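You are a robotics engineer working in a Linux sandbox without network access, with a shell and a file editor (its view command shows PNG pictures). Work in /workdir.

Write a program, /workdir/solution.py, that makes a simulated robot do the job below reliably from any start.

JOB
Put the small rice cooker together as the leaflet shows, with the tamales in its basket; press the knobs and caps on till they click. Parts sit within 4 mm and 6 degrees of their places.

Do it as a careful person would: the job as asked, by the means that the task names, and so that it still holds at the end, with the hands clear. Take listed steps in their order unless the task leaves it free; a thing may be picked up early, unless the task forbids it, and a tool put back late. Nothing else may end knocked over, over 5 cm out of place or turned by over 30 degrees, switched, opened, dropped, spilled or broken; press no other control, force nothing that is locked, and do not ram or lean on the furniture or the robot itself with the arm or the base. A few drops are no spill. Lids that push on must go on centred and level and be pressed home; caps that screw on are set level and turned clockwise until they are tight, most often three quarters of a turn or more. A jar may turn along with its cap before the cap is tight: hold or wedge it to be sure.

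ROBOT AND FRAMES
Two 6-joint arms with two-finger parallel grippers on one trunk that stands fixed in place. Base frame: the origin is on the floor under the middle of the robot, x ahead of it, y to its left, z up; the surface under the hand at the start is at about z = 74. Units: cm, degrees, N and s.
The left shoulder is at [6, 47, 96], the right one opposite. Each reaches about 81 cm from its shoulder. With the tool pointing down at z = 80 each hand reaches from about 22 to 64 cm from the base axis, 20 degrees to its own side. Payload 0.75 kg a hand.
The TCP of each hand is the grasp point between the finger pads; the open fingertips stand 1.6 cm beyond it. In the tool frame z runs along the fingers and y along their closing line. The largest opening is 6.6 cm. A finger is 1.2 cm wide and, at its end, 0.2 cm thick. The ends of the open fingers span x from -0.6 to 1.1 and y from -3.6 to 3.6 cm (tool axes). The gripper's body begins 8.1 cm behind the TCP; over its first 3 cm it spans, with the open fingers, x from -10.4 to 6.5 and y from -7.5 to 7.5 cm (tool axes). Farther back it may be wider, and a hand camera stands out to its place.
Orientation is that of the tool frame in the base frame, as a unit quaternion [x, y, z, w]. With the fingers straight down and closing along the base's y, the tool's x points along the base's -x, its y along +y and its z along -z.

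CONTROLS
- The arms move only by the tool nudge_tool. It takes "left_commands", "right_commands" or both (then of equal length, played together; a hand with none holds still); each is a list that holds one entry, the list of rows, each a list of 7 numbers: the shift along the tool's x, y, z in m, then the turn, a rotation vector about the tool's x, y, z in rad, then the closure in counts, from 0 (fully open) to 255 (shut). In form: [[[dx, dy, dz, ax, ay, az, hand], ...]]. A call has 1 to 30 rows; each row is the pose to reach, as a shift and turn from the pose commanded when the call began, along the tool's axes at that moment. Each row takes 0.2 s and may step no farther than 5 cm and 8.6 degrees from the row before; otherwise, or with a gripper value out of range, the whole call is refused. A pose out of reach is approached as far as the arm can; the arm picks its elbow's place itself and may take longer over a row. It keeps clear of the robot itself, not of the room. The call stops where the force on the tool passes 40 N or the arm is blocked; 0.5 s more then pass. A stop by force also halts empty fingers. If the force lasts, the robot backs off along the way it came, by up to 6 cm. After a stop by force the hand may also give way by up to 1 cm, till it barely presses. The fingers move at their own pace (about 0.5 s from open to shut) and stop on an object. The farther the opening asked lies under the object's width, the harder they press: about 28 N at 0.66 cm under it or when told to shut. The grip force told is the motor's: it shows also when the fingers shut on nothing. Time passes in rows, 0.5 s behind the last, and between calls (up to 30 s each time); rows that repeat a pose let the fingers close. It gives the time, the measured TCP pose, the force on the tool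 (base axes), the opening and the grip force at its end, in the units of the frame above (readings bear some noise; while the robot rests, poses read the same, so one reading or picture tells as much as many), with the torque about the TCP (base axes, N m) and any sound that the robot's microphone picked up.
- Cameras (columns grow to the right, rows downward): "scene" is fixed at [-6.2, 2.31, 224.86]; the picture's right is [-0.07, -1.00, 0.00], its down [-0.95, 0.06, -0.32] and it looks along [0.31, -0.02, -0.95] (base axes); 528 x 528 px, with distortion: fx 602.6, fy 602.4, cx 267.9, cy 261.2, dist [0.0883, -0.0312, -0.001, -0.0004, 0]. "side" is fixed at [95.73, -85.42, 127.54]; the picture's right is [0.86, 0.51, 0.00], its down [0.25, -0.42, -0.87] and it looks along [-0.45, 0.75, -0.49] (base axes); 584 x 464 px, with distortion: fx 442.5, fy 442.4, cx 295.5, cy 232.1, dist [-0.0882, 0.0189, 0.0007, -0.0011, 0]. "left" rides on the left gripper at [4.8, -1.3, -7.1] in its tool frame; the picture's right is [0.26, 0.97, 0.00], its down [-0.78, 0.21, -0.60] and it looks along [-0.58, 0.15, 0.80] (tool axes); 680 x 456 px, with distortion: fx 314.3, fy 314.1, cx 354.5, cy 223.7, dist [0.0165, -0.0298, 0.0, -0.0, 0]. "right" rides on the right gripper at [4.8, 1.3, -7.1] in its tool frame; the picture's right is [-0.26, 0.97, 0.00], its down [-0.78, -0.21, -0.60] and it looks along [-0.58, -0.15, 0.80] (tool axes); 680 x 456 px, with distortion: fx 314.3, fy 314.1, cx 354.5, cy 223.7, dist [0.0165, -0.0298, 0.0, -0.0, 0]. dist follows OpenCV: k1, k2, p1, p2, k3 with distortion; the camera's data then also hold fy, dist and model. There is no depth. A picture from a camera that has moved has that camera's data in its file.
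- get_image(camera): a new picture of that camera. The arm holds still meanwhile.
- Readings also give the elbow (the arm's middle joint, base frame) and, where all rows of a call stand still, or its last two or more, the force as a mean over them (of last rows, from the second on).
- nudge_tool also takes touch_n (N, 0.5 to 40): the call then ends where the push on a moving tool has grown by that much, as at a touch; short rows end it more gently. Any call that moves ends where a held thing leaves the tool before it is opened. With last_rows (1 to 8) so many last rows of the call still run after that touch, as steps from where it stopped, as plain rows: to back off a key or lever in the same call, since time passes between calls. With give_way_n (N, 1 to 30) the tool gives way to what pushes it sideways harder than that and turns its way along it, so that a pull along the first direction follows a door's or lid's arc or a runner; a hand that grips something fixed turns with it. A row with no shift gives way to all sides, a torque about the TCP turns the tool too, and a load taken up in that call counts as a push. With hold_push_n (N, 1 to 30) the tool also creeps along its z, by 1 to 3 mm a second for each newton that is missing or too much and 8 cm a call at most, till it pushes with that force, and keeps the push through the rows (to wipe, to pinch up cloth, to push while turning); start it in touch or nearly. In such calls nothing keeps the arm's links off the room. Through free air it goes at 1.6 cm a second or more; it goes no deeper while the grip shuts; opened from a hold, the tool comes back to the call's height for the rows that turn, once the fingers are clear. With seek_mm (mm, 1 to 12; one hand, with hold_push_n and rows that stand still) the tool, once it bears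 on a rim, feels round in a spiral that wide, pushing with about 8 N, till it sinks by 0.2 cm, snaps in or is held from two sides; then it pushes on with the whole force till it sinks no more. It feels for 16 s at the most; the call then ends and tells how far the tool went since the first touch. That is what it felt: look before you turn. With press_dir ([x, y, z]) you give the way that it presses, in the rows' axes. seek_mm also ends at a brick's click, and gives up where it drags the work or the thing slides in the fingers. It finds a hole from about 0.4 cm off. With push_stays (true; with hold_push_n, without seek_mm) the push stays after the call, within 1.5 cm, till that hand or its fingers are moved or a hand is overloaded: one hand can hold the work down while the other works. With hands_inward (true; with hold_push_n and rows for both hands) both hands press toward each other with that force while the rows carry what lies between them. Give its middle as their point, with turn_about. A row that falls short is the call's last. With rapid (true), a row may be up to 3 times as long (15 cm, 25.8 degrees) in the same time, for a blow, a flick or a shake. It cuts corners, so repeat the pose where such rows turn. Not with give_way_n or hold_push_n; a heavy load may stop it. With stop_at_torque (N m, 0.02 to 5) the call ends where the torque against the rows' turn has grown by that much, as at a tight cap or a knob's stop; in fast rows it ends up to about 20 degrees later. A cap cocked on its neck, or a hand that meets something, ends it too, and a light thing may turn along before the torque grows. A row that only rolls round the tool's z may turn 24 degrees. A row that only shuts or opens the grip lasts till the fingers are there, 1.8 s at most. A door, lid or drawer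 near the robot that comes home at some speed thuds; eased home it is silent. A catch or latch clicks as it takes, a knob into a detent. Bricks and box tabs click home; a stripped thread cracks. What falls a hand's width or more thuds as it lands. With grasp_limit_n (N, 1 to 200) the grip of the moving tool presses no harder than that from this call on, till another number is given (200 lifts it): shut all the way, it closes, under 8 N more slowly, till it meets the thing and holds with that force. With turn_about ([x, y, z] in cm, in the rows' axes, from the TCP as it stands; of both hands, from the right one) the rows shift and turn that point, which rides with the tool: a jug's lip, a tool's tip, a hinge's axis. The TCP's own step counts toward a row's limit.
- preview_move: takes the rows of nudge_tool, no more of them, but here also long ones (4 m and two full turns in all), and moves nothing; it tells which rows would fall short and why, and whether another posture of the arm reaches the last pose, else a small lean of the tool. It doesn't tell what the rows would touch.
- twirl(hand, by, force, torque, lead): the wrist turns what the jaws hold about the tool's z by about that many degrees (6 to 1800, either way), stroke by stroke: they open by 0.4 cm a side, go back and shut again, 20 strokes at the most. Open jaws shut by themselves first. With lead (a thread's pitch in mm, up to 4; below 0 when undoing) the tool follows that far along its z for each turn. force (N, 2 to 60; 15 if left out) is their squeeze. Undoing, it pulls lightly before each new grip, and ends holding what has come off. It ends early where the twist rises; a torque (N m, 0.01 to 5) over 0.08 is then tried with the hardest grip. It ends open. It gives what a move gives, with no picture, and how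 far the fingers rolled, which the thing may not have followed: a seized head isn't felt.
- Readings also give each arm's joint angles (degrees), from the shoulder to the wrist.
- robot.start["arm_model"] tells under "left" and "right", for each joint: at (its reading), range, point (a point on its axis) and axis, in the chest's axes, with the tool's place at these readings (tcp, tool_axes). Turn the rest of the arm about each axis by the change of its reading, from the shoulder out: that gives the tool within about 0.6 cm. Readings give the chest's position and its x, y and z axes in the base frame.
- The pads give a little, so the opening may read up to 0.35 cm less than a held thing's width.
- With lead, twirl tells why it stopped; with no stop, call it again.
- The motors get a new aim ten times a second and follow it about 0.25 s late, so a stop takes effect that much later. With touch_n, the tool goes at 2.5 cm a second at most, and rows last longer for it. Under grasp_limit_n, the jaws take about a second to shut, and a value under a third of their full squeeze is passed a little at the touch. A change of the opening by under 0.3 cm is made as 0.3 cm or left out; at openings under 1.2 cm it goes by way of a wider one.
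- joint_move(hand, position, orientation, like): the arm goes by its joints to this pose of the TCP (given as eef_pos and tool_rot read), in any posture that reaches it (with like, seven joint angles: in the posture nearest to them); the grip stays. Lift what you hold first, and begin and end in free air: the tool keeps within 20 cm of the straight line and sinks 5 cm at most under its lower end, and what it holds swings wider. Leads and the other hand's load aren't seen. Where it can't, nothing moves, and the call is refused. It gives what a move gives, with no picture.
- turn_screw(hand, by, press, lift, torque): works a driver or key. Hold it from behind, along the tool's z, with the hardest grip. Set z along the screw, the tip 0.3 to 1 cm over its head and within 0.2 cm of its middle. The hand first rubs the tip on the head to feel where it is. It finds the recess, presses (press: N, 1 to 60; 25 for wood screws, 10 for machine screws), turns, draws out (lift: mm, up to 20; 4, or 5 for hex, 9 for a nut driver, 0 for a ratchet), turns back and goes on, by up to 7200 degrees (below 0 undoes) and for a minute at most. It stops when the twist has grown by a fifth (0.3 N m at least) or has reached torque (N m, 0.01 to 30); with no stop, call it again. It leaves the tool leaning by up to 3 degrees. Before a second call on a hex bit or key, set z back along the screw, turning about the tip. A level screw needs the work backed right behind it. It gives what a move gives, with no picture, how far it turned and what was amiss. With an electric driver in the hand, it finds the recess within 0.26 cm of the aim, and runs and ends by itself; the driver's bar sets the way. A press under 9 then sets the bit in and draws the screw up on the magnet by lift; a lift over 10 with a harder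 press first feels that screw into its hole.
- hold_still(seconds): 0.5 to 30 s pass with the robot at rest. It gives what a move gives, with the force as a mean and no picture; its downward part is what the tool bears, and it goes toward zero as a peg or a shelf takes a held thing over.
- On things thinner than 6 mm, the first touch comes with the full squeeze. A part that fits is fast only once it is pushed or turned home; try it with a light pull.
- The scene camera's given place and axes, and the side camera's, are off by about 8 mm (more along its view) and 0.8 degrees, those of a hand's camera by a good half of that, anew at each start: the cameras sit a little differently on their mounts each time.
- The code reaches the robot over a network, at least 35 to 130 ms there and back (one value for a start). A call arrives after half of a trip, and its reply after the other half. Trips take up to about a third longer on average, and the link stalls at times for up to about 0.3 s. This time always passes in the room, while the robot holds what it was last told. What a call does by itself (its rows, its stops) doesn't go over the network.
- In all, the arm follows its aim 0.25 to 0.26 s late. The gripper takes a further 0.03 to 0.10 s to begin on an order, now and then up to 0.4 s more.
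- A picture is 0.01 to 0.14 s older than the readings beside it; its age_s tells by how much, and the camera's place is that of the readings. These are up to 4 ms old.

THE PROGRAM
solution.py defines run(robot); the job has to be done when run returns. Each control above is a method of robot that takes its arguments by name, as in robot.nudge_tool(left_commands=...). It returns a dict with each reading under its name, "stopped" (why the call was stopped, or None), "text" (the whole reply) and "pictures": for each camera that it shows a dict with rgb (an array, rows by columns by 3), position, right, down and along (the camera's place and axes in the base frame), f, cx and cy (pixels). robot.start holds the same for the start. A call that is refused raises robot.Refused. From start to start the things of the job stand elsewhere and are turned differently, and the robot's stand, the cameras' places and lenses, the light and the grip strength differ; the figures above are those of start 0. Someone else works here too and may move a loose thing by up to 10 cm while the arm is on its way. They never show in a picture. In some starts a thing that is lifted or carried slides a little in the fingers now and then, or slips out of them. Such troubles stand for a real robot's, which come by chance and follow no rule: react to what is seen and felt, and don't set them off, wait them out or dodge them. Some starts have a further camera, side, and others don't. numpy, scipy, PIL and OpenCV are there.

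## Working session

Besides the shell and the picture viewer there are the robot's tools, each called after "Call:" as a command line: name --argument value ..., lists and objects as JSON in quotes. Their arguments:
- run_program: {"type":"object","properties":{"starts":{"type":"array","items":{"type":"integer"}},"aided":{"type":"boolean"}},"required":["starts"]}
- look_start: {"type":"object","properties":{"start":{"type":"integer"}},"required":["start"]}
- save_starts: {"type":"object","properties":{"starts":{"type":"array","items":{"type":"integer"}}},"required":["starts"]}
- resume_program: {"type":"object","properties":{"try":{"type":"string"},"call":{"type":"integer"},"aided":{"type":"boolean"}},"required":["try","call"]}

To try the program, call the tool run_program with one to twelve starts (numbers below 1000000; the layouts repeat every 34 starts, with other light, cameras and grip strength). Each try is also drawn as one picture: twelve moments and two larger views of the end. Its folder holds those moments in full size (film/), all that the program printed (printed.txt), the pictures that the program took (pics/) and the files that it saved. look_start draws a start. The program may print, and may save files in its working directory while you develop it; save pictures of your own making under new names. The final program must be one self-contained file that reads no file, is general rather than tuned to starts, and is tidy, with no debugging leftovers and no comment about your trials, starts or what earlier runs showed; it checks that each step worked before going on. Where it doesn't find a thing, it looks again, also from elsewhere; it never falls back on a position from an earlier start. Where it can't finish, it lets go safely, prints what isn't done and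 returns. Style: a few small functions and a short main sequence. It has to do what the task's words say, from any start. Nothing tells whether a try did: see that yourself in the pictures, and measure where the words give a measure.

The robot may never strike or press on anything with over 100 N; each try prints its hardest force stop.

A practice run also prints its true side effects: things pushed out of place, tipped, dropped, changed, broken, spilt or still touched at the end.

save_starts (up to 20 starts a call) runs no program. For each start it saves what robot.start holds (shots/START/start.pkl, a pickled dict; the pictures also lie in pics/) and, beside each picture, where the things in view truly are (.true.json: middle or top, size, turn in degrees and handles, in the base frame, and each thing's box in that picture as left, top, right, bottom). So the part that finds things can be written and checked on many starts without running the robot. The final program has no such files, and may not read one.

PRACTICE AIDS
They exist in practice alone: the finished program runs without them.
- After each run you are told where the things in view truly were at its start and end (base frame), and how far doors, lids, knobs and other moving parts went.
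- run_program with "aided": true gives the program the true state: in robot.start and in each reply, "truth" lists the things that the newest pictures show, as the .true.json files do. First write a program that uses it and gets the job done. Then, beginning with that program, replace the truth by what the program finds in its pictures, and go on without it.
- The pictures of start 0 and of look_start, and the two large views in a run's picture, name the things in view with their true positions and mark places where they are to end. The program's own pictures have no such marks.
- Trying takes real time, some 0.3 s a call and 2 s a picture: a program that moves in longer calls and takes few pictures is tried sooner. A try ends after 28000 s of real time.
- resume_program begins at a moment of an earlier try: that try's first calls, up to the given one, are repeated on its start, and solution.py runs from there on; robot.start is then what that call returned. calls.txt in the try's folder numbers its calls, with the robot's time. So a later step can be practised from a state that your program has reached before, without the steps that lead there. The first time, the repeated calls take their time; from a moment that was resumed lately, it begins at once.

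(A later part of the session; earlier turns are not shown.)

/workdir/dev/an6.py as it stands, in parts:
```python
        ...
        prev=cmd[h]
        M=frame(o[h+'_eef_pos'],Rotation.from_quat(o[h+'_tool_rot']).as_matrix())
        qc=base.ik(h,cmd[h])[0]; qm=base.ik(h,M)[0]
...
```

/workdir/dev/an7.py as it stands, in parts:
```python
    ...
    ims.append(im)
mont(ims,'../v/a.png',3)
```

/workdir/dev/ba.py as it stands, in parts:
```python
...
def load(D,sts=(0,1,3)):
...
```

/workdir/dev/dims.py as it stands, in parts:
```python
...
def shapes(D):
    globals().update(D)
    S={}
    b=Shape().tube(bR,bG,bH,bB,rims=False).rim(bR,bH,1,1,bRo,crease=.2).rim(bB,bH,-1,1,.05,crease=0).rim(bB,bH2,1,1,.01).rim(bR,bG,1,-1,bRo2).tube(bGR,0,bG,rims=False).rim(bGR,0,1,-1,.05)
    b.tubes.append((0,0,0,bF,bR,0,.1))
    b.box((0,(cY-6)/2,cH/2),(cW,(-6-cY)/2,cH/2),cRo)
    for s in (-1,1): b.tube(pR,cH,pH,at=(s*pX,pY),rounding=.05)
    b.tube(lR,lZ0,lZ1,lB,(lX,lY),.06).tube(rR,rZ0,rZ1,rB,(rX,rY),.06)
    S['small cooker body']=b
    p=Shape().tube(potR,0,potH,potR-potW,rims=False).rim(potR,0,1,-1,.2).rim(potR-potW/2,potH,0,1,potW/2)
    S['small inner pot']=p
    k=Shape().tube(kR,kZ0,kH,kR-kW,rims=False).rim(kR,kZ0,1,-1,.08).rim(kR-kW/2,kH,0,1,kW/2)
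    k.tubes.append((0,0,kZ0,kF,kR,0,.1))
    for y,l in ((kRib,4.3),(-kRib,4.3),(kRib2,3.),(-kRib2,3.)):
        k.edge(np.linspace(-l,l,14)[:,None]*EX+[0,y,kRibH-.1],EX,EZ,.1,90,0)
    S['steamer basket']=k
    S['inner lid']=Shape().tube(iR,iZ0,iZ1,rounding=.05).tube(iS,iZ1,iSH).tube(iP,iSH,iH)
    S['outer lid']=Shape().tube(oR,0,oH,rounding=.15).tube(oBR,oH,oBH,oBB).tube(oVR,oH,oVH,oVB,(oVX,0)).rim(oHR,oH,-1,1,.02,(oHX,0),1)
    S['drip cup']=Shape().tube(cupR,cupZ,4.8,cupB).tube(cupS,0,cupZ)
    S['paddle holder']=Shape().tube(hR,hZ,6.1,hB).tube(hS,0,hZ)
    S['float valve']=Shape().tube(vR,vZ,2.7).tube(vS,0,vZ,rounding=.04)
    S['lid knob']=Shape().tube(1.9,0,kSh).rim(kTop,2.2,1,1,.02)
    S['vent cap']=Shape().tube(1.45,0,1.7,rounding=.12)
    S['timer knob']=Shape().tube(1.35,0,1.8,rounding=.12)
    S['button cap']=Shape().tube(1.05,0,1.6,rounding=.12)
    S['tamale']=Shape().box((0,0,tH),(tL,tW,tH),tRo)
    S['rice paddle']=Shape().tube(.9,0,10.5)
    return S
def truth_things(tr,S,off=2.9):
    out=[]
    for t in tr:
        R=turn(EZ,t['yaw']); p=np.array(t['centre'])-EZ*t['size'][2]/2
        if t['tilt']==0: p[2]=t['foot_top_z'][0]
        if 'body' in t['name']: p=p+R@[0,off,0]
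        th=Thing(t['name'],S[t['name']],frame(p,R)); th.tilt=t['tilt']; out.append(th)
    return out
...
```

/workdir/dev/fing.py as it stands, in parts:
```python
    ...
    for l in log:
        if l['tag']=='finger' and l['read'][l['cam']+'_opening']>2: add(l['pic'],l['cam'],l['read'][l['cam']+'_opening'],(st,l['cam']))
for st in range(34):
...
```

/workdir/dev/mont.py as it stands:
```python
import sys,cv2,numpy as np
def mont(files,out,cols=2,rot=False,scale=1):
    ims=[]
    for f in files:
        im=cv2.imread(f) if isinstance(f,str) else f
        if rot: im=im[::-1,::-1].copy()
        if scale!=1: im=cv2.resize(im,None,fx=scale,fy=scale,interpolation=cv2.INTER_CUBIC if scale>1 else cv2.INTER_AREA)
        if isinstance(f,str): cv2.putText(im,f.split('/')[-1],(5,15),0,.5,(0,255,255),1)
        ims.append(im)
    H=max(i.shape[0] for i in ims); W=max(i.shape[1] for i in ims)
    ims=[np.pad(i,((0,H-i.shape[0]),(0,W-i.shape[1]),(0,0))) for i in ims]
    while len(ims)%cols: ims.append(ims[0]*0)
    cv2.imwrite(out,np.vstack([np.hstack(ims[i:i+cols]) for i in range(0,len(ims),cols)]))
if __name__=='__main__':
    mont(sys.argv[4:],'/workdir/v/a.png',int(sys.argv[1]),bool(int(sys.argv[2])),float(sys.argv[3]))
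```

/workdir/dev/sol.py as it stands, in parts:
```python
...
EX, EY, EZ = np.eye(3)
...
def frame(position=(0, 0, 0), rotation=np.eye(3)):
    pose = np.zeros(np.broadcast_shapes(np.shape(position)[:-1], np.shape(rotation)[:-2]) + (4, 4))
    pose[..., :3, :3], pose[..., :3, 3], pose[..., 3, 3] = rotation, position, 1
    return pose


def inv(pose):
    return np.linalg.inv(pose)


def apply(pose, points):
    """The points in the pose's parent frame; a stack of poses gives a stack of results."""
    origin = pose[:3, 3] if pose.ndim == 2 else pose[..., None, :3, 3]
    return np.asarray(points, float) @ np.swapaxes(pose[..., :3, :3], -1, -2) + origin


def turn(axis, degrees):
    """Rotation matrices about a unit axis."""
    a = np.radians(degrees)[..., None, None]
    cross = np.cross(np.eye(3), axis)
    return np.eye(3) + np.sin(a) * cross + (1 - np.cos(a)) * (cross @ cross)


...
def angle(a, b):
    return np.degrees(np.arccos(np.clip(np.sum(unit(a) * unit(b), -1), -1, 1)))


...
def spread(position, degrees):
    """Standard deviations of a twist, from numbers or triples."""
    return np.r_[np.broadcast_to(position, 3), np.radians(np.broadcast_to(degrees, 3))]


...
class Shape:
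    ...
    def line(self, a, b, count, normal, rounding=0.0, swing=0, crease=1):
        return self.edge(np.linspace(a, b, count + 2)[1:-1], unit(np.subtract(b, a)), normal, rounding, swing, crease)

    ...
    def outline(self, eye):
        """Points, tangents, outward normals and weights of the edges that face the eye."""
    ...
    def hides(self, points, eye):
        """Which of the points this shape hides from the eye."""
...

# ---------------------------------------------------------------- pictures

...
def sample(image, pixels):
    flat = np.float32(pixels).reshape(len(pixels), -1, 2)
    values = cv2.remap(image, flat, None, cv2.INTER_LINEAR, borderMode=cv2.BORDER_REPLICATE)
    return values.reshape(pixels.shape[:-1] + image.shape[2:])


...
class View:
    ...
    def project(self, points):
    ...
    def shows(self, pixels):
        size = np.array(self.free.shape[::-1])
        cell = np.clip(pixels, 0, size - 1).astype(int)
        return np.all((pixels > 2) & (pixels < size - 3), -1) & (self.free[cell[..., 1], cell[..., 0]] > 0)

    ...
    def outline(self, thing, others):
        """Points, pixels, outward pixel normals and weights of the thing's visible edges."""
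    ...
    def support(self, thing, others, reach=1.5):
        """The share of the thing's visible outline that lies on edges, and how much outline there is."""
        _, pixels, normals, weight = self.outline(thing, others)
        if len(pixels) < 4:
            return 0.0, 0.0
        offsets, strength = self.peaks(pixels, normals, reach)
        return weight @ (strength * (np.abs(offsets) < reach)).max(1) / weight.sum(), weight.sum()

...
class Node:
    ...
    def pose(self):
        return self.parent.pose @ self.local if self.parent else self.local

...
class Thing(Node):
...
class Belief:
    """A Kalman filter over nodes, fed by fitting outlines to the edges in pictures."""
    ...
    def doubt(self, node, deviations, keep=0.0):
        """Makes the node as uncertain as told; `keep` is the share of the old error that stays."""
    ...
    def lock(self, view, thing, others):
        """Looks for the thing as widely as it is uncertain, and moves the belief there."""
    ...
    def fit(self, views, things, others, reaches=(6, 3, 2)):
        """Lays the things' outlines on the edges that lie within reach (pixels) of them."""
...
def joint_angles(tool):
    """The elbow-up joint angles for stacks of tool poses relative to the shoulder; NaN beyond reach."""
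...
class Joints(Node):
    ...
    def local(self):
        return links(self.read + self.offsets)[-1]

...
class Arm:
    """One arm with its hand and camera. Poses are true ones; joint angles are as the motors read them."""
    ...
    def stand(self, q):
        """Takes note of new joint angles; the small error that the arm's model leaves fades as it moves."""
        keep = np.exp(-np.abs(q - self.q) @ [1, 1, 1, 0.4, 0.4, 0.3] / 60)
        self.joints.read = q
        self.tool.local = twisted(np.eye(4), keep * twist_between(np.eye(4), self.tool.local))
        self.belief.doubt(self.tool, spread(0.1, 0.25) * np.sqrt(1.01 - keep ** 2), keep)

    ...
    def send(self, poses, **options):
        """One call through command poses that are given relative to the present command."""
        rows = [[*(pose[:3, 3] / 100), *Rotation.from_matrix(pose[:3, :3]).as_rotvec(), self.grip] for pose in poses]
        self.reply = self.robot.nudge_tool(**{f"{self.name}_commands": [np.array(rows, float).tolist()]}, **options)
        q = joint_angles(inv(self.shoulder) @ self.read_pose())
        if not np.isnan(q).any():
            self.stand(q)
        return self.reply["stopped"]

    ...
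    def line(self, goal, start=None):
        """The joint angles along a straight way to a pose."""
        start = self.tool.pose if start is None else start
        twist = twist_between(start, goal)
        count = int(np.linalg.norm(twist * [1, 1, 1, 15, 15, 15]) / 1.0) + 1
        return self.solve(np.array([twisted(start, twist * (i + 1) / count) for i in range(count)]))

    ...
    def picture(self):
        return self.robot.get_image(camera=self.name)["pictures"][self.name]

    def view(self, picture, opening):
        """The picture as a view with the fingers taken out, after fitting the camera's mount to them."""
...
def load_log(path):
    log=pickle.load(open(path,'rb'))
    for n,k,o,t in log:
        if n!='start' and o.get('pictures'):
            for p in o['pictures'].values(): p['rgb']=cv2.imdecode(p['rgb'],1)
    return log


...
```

View /workdir/v/a.png

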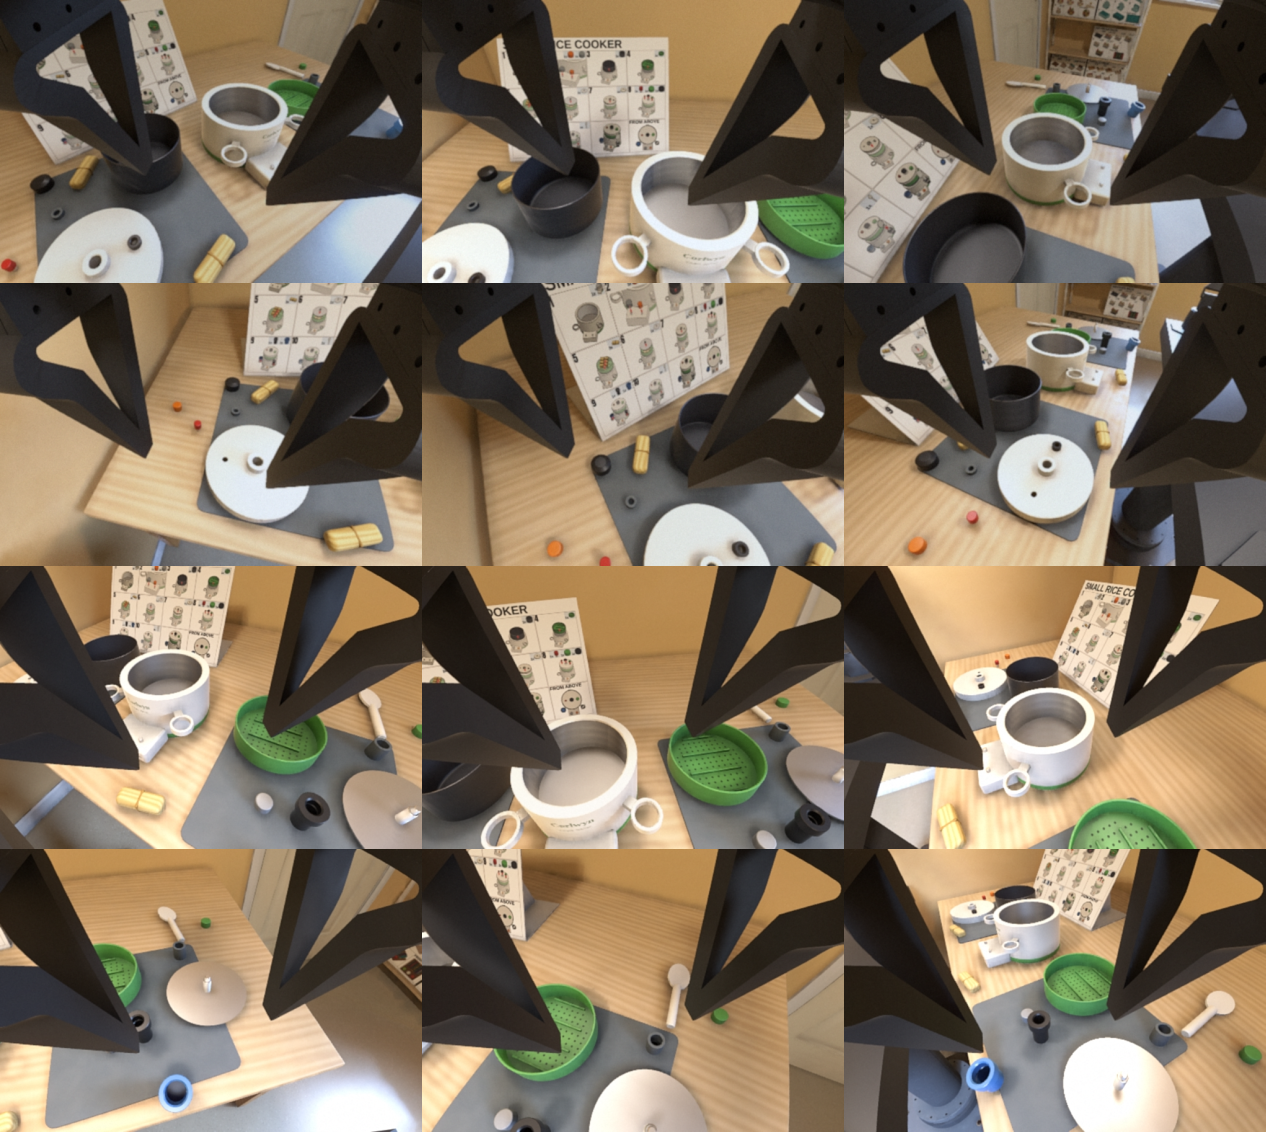

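View /workdir/v/b.png

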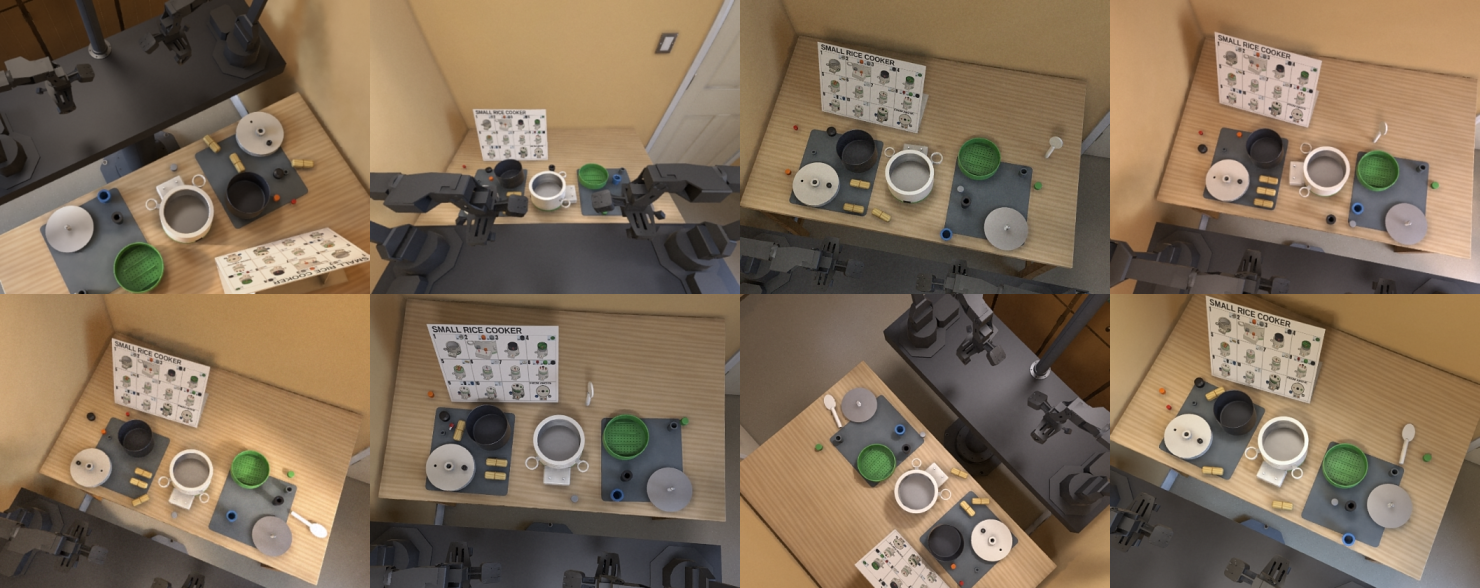

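```bash
cd /workdir/dev; cat > off.py <<'E'
"""offline helpers"""
from sol import *
from mont import mont
import glob,sys
NAMES={'small cooker body':'body','small inner pot':'pot','steamer basket':'basket','rice paddle':'paddle'}
def truth_things(tr):
    out=[]
    for t in tr:
        n=NAMES.get(t['name'],t['name']); R=turn(EZ,t['yaw']); p=np.array(t['centre'])-EZ*t['size'][2]/2
        if t['tilt']==0: p[2]=t['foot_top_z'][0]
        if n=='body': p=p+R@[.15,2.7,0]
        th=Thing(n,frame(p,R)); th.tilt=t['tilt']; th.raw=t; out.append(th)
    return out
def all_truth(log):
    T={}
    for n,k,o,t in log:
        for x in o.get('truth') or []:
            if not any(y['name']==x['name'] and np.linalg.norm(np.subtract(x['centre'],y['centre']))<1 for y in T.values()): T[len(T)]=x
    return truth_things(T.values())
def draw(view,things,others=None,s=1):
    im=view.rgb[:,:,::-1].copy(); im[view.free==0]=im[view.free==0]//2+np.uint8([40,0,0])
    im=cv2.resize(im,None,fx=s,fy=s,interpolation=cv2.INTER_CUBIC)
    for t in things:
        _,px,n,w=view.outline(t,things if others is None else others)
        for p,ww in zip(px,w): cv2.circle(im,tuple(np.int32(((p+.5)*s-.5)*16)),10,(255,0,255) if ww==1 else (0,255,255),-1,cv2.LINE_AA,4)
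    return im
class Stub:
    def __init__(s,log): s.start=log[0][2]
def shots(log,tags=('tour',)):
    out=[]
    for n,k,o,t in log:
        if n=='nudge_tool': last=o
        if n=='get_image' and t in tags:
            h=k['camera']; s=1 if h=='left' else -1
            q=joint_angles(inv(frame((6,47*s,96)))@frame(last[h+'_eef_pos'],Rotation.from_quat(last[h+'_tool_rot']).as_matrix()))
            out.append((h,q,last[h+'_opening'],o['pictures'][h]))
    return out
E
cat > t1.py <<'E'
from off import *
for f in sorted(glob.glob('../runs/008*/log.pkl')):
    t0=time.time()
    log=load_log(f); b=Belief(); arms={h:Arm(Stub(log),b,h) for h in('left','right')}
    T=all_truth(log); big=[t for t in T if t.name in('body','pot','basket','outer lid','inner lid')]
    for t in big: b.doubt(t,spread(.05,(.5,.5,1)))
    S=shots(log); res=[]
    for rnd in range(2):
        views=[]
        for h,q,o,p in S:
            a=arms[h]; a.stand(q); v=a.view(p,o)
            order=sorted(big,key=lambda t:-v.outline(t,big)[3].sum())
            for t in order: b.lock(v,t,big)
            b.fit([v],big,big,(10,6,3,2) if rnd==0 else (4,2))
            s=np.array([v.support(t,big) for t in big]); res.append(s[:,0]@s[:,1]/s[:,1].sum()); views.append(v); v.camera=None
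    print(f[8:20],np.array(res),round(time.time()-t0))
    for a in arms.values(): print('   ',a.joints.offsets,a.base.pose[:3,3]-a.shoulder[:3,3],a.camera.local[:3,3])
    for v in views: v.layers=None
    pickle.dump((views,T),open('cal_'+f.split('start')[1].split('/')[0]+'.pkl','wb'))
E
OMP_NUM_THREADS=1 python t1.py
```

```text
008_start36/ [0.71 0.71 0.67 0.77 0.57 0.71 0.64 0.74 0.61 0.51 0.63 0.6  0.71 0.71 0.66 0.77 0.57 0.71 0.64 0.73 0.61 0.51 0.63 0.6 ] 3
    [-1.03 -0.09  0.48  3.03  0.06 -2.42] [ 0.29 -0.23  0.11] [ 4.52 -0.88 -7.01]
    [-0.72  0.01 -0.3   2.17  2.93  0.55] [ 0.97 -0.08 -0.17] [ 4.76  1.5  -6.88]
008_start40/ [0.68 0.72 0.6  0.73 0.64 0.63 0.71 0.78 0.65 0.67 0.72 0.63 0.68 0.72 0.6  0.74 0.64 0.63 0.71 0.78 0.65 0.67 0.72 0.63] 3
    [-1.03 -0.   -0.51  3.68  0.31  1.25] [-0.13 -0.4  -0.04] [ 5.26 -1.15 -7.21]
    [ 0.2  -0.26  0.   -1.82  1.   -4.43] [ 0.39  0.84 -1.03] [ 4.6   0.98 -7.21]
008_start44/ [0.6  0.63 0.56 0.67 0.57 0.61 0.75 0.7  0.67 0.63 0.8  0.64 0.6  0.64 0.55 0.67 0.57 0.61 0.76 0.7  0.67 0.63 0.8  0.65] 4
    [-1.11  0.71 -0.48  4.09 -1.86 -0.68] [-1.04 -0.28  1.03] [ 5.02 -1.22 -7.05]
    [ 0.62  1.04 -0.52 -0.77 -2.26 -1.61] [-1.01 -0.76  1.65] [ 5.28  1.31 -6.55]
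008_start48/ [0.7  0.72 0.58 0.69 0.57 0.61 0.71 0.75 0.69 0.63 0.71 0.64 0.7  0.73 0.58 0.69 0.56 0.61 0.71 0.75 0.69 0.63 0.71 0.64] 4
    [ 0.28 -0.24 -0.37 -0.56  2.41 -1.42] [ 0.53 -0.   -0.1 ] [ 4.87 -1.38 -6.85]
    [-0.11  0.08 -0.2  -0.14 -0.58 -1.83] [-0.28  0.16  0.05] [ 5.35  1.18 -7.28]
008_start59/ [0.71 0.71 0.64 0.74 0.6  0.62 0.69 0.73 0.64 0.56 0.71 0.61 0.71 0.7  0.64 0.73 0.59 0.63 0.69 0.73 0.63 0.56 0.7  0.61] 4
    [ 0.59 -0.24 -0.53 -1.68 -0.29 -2.86] [-0.45  0.08 -0.1 ] [ 4.68 -1.35 -7.33]
    [ 0.49 -0.45 -0.03 -2.59 -1.06  1.2 ] [-0.21  1.06 -1.33] [ 4.28  0.93 -7.62]
008_start61/ [0.7  0.69 0.62 0.68 0.69 0.65 0.68 0.69 0.71 0.6  0.65 0.64 0.69 0.69 0.63 0.67 0.69 0.65 0.69 0.7  0.71 0.6  0.63 0.64] 4
    [-1.03  0.21 -0.12  3.57  0.74 -1.18] [ 0.3  -0.28  0.16] [ 5.   -1.78 -7.07]
    [ 0.38  0.15 -0.29 -1.55 -0.17 -0.35] [ 0.1   0.3  -0.42] [ 4.66  1.01 -7.05]
008_start66/ [0.67 0.66 0.55 0.73 0.67 0.6  0.69 0.73 0.67 0.55 0.68 0.61 0.67 0.68 0.55 0.73 0.66 0.6  0.69 0.73 0.67 0.55 0.67 0.61] 4
    [-0.6   0.29  0.38  1.25  1.22  1.63] [0.55 0.66 1.32] [ 4.64 -1.27 -7.09]
    [-0.04 -0.16  0.14 -0.62  1.14  0.89] [0.45 0.2  0.11] [ 4.67  1.36 -7.24]
008_start68/ [0.71 0.72 0.65 0.73 0.63 0.63 0.66 0.7  0.59 0.58 0.69 0.61 0.72 0.72 0.65 0.74 0.62 0.63 0.66 0.7  0.6  0.58 0.69 0.61] 3
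    [-0.79 -0.44 -0.23  2.8  -0.29 -2.37] [-0.27 -0.24 -0.13] [ 5.18 -1.58 -7.09]
    [-1.16 -0.53  0.31  3.9   2.16 -0.34] [ 1.45 -0.07 -0.71] [ 4.37  1.49 -7.21]
```

```bash
cd /workdir/dev; cat > t2.py <<'E'
from off import *
import collections
G=np.stack(np.meshgrid(np.arange(30,80,1.),np.arange(-60,61,1.),[74.]),-1).reshape(-1,3)
def feats(v):
    px=v.project(G); px=px[v.shows(px)]; c=sample(v.rgb,px[:,None])[:,0].astype(float)
    woody=(c[:,0]-c[:,2]>.22*c[:,0])&(c[:,0]>c[:,1])&(c[:,0]>60)
    w=np.median(c[woody],0)
    l=np.log((v.rgb+8.)/(w+8))
    return np.float32(np.dstack([l.mean(2),l[...,0]-l[...,1],l[...,2]-l[...,1]])),w
PR={'body':(11.5,8.4),'pot':(9.3,4),'basket':(4,5),'outer lid':(2.4,7.3),'inner lid':(1,5),'drip cup':(4.8,1.95),'paddle holder':(6.1,1.55),'float valve':(2.5,.3),'lid knob':(2.1,1),'vent cap':(1.7,.8),'timer knob':(1.8,.8),'button cap':(1.6,.5),'tamale':(2,.8),'paddle':(6,.2)}
ST=collections.defaultdict(list); W=[]
for f in sorted(glob.glob('cal_*.pkl')):
    views,T=pickle.load(open(f,'rb'))
    for v in views:
        F,w=feats(v); W.append(w)
        for t in T:
            if t.tilt>10: continue
            z,r=PR[t.name]; P=apply(t.pose,turn(EZ,np.arange(0,360,30))@EX*r+z*EZ); px=v.project(P); ok=v.shows(px)
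            for o in T:
                if o is not t: ok&=~o.shape.hides(apply(inv(o.pose),P),apply(inv(o.pose),v.pose[:3,3]))
            if ok.all() and np.linalg.norm(P[0]-v.pose[:3,3])<65: ST[t.name].append(np.median(sample(F,px[:,None])[:,0],0))
        for n,p in (('mat',None),):
            t=[t for t in T if t.name=='inner lid'][0]; P=np.array([[t.pose[0,3]+3,t.pose[1,3]+12,74.4]]); px=v.project(P)
            if v.shows(px)[0]: ST[n].append(sample(F,px[:,None])[0,0])
        px=v.project(G); px=px[v.shows(px)]; c=sample(F,px[:,None])[:,0]; c=c[(c[:,2]<.1)&(c[:,1]>-.08)&(c[:,0]>-.5)]; ST['wood']+=list(c[::30])
print(np.percentile(W,[2,50,98],axis=0))
for n,l in ST.items(): print(n.ljust(14),len(l),*np.percentile(l,[3,50,97],axis=0).T)
E
python t2.py
```

```text
[[160.3 128.6  85.9]
 [188.  154.  114. ]
 [231.5 190.3 146.2]]
tamale         93 [-0.06  0.13  0.27] [-0.14 -0.03  0.03] [-0.23 -0.14 -0.05]
paddle holder  37 [-1.07 -0.9  -0.32] [-0.22 -0.09 -0.01] [0.1  0.24 0.37]
lid knob       31 [-1.21 -0.99 -0.78] [-0.13 -0.08  0.01] [0.06 0.2  0.29]
button cap     25 [-0.59 -0.31 -0.1 ] [0.34 0.43 0.53] [-0.84 -0.54 -0.35]
wood           3510 [-0.34  0.    0.24] [-0.06 -0.    0.05] [-0.11  0.    0.08]
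pot            20 [-1.71 -1.23 -1.04] [-0.22 -0.18 -0.05] [0.19 0.4  0.49]
basket         12 [-0.96 -0.6  -0.5 ] [-0.69 -0.63 -0.54] [-0.41 -0.32 -0.21]
timer knob     27 [-0.    0.14  0.36] [-0.23 -0.17 -0.15] [0.24 0.29 0.38]
mat            46 [-1.33 -0.24 -0.06] [-0.43 -0.21 -0.15] [0.14 0.29 0.43]
outer lid      11 [0.35 0.41 0.54] [-0.26 -0.15 -0.13] [0.18 0.23 0.31]
float valve    25 [-0.82 -0.66 -0.32] [0.61 0.9  1.04] [-0.06  0.04  0.16]
body           36 [0.31 0.43 0.52] [-0.22 -0.18 -0.13] [0.18 0.23 0.3 ]
drip cup       24 [-0.17 -0.03  0.1 ] [-0.59 -0.49 -0.39] [0.49 0.59 0.64]
inner lid      11 [-0.07  0.23  0.46] [-0.18 -0.12 -0.06] [0.14 0.21 0.28]
paddle         19 [-0.36  0.32  0.46] [-0.23 -0.15 -0.05] [0.04 0.23 0.3 ]
vent cap       28 [-0.58 -0.32 -0.1 ] [-0.64 -0.58 -0.51] [-0.4  -0.32 -0.27]
```

```bash
cd /workdir/dev; cat > t3.py <<'E'
from off import *
out=[]
for s in (66,61,48,68,36,44):
    views,T=pickle.load(open(f'cal_{s}.pkl','rb'))
    t=[t for t in T if t.name=='paddle'][0]; c=np.array(t.raw['centre']); print(s,t.raw)
    vs=[v for v in views if v.shows(v.project(c+np.array([[0,0,0],[0,0,(t.tilt<45)*6],[0,0,-(t.tilt<45)*6.]]))).all()]
    vs.sort(key=lambda v:np.linalg.norm(v.pose[:3,3]-c))
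    for v in vs[:2]:
        R=turn(EZ,t.raw['yaw'])
        if t.tilt>45: U,W=R[:,1],R[:,0]
        else: U,W=R[:,0],EZ
        a,bb=np.meshgrid(np.arange(-5,5,.05),np.arange(10,-10,-.05))
        im=sample(v.rgb,v.project(c+a[...,None]*U+bb[...,None]*W))[:,:,::-1].copy()
        for g in range(0,21,2): cv2.line(im,(0,g*20),(8,g*20),(255,0,0),1)
        for g in range(0,11): cv2.line(im,(g*20,0),(g*20,8),(255,0,0),1)
        cv2.putText(im,'%d %.0f'%(s,angle(v.pose[:3,3]-c,np.cross(U,W))),(5,390),0,.5,(0,0,255)); out.append(im)
mont(out,'../v/a.png',6)
E
python t3.py
```

```text
66 {'name': 'rice paddle', 'centre': [72.7, -44.2, 74.9], 'size': [5.2, 1.8, 17.0], 'yaw': -82.0, 'tilt': 90, 'foot_top_z': [73.5, 76.2]}
61 {'name': 'rice paddle', 'centre': [58.2, -51.8, 74.9], 'size': [5.2, 1.8, 17.0], 'yaw': -19.0, 'tilt': 90, 'foot_top_z': [73.5, 76.2]}
48 {'name': 'rice paddle', 'centre': [49.2, -57.0, 74.9], 'size': [5.2, 1.8, 17.0], 'yaw': -15.0, 'tilt': 90, 'foot_top_z': [73.5, 76.2]}
68 {'name': 'rice paddle', 'centre': [62.3, -42.9, 82.9], 'size': [5.2, 1.8, 17.0], 'yaw': -174.0, 'tilt': 0, 'foot_top_z': [74.4, 91.4]}
36 {'name': 'rice paddle', 'centre': [45.2, -51.5, 82.5], 'size': [5.2, 1.8, 17.0], 'yaw': 27.0, 'tilt': 0, 'foot_top_z': [74.0, 91.0]}
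44 {'name': 'rice paddle', 'centre': [69.9, -19.0, 82.5], 'size': [5.2, 1.8, 17.0], 'yaw': -154.0, 'tilt': 0, 'foot_top_z': [74.0, 91.0]}
```

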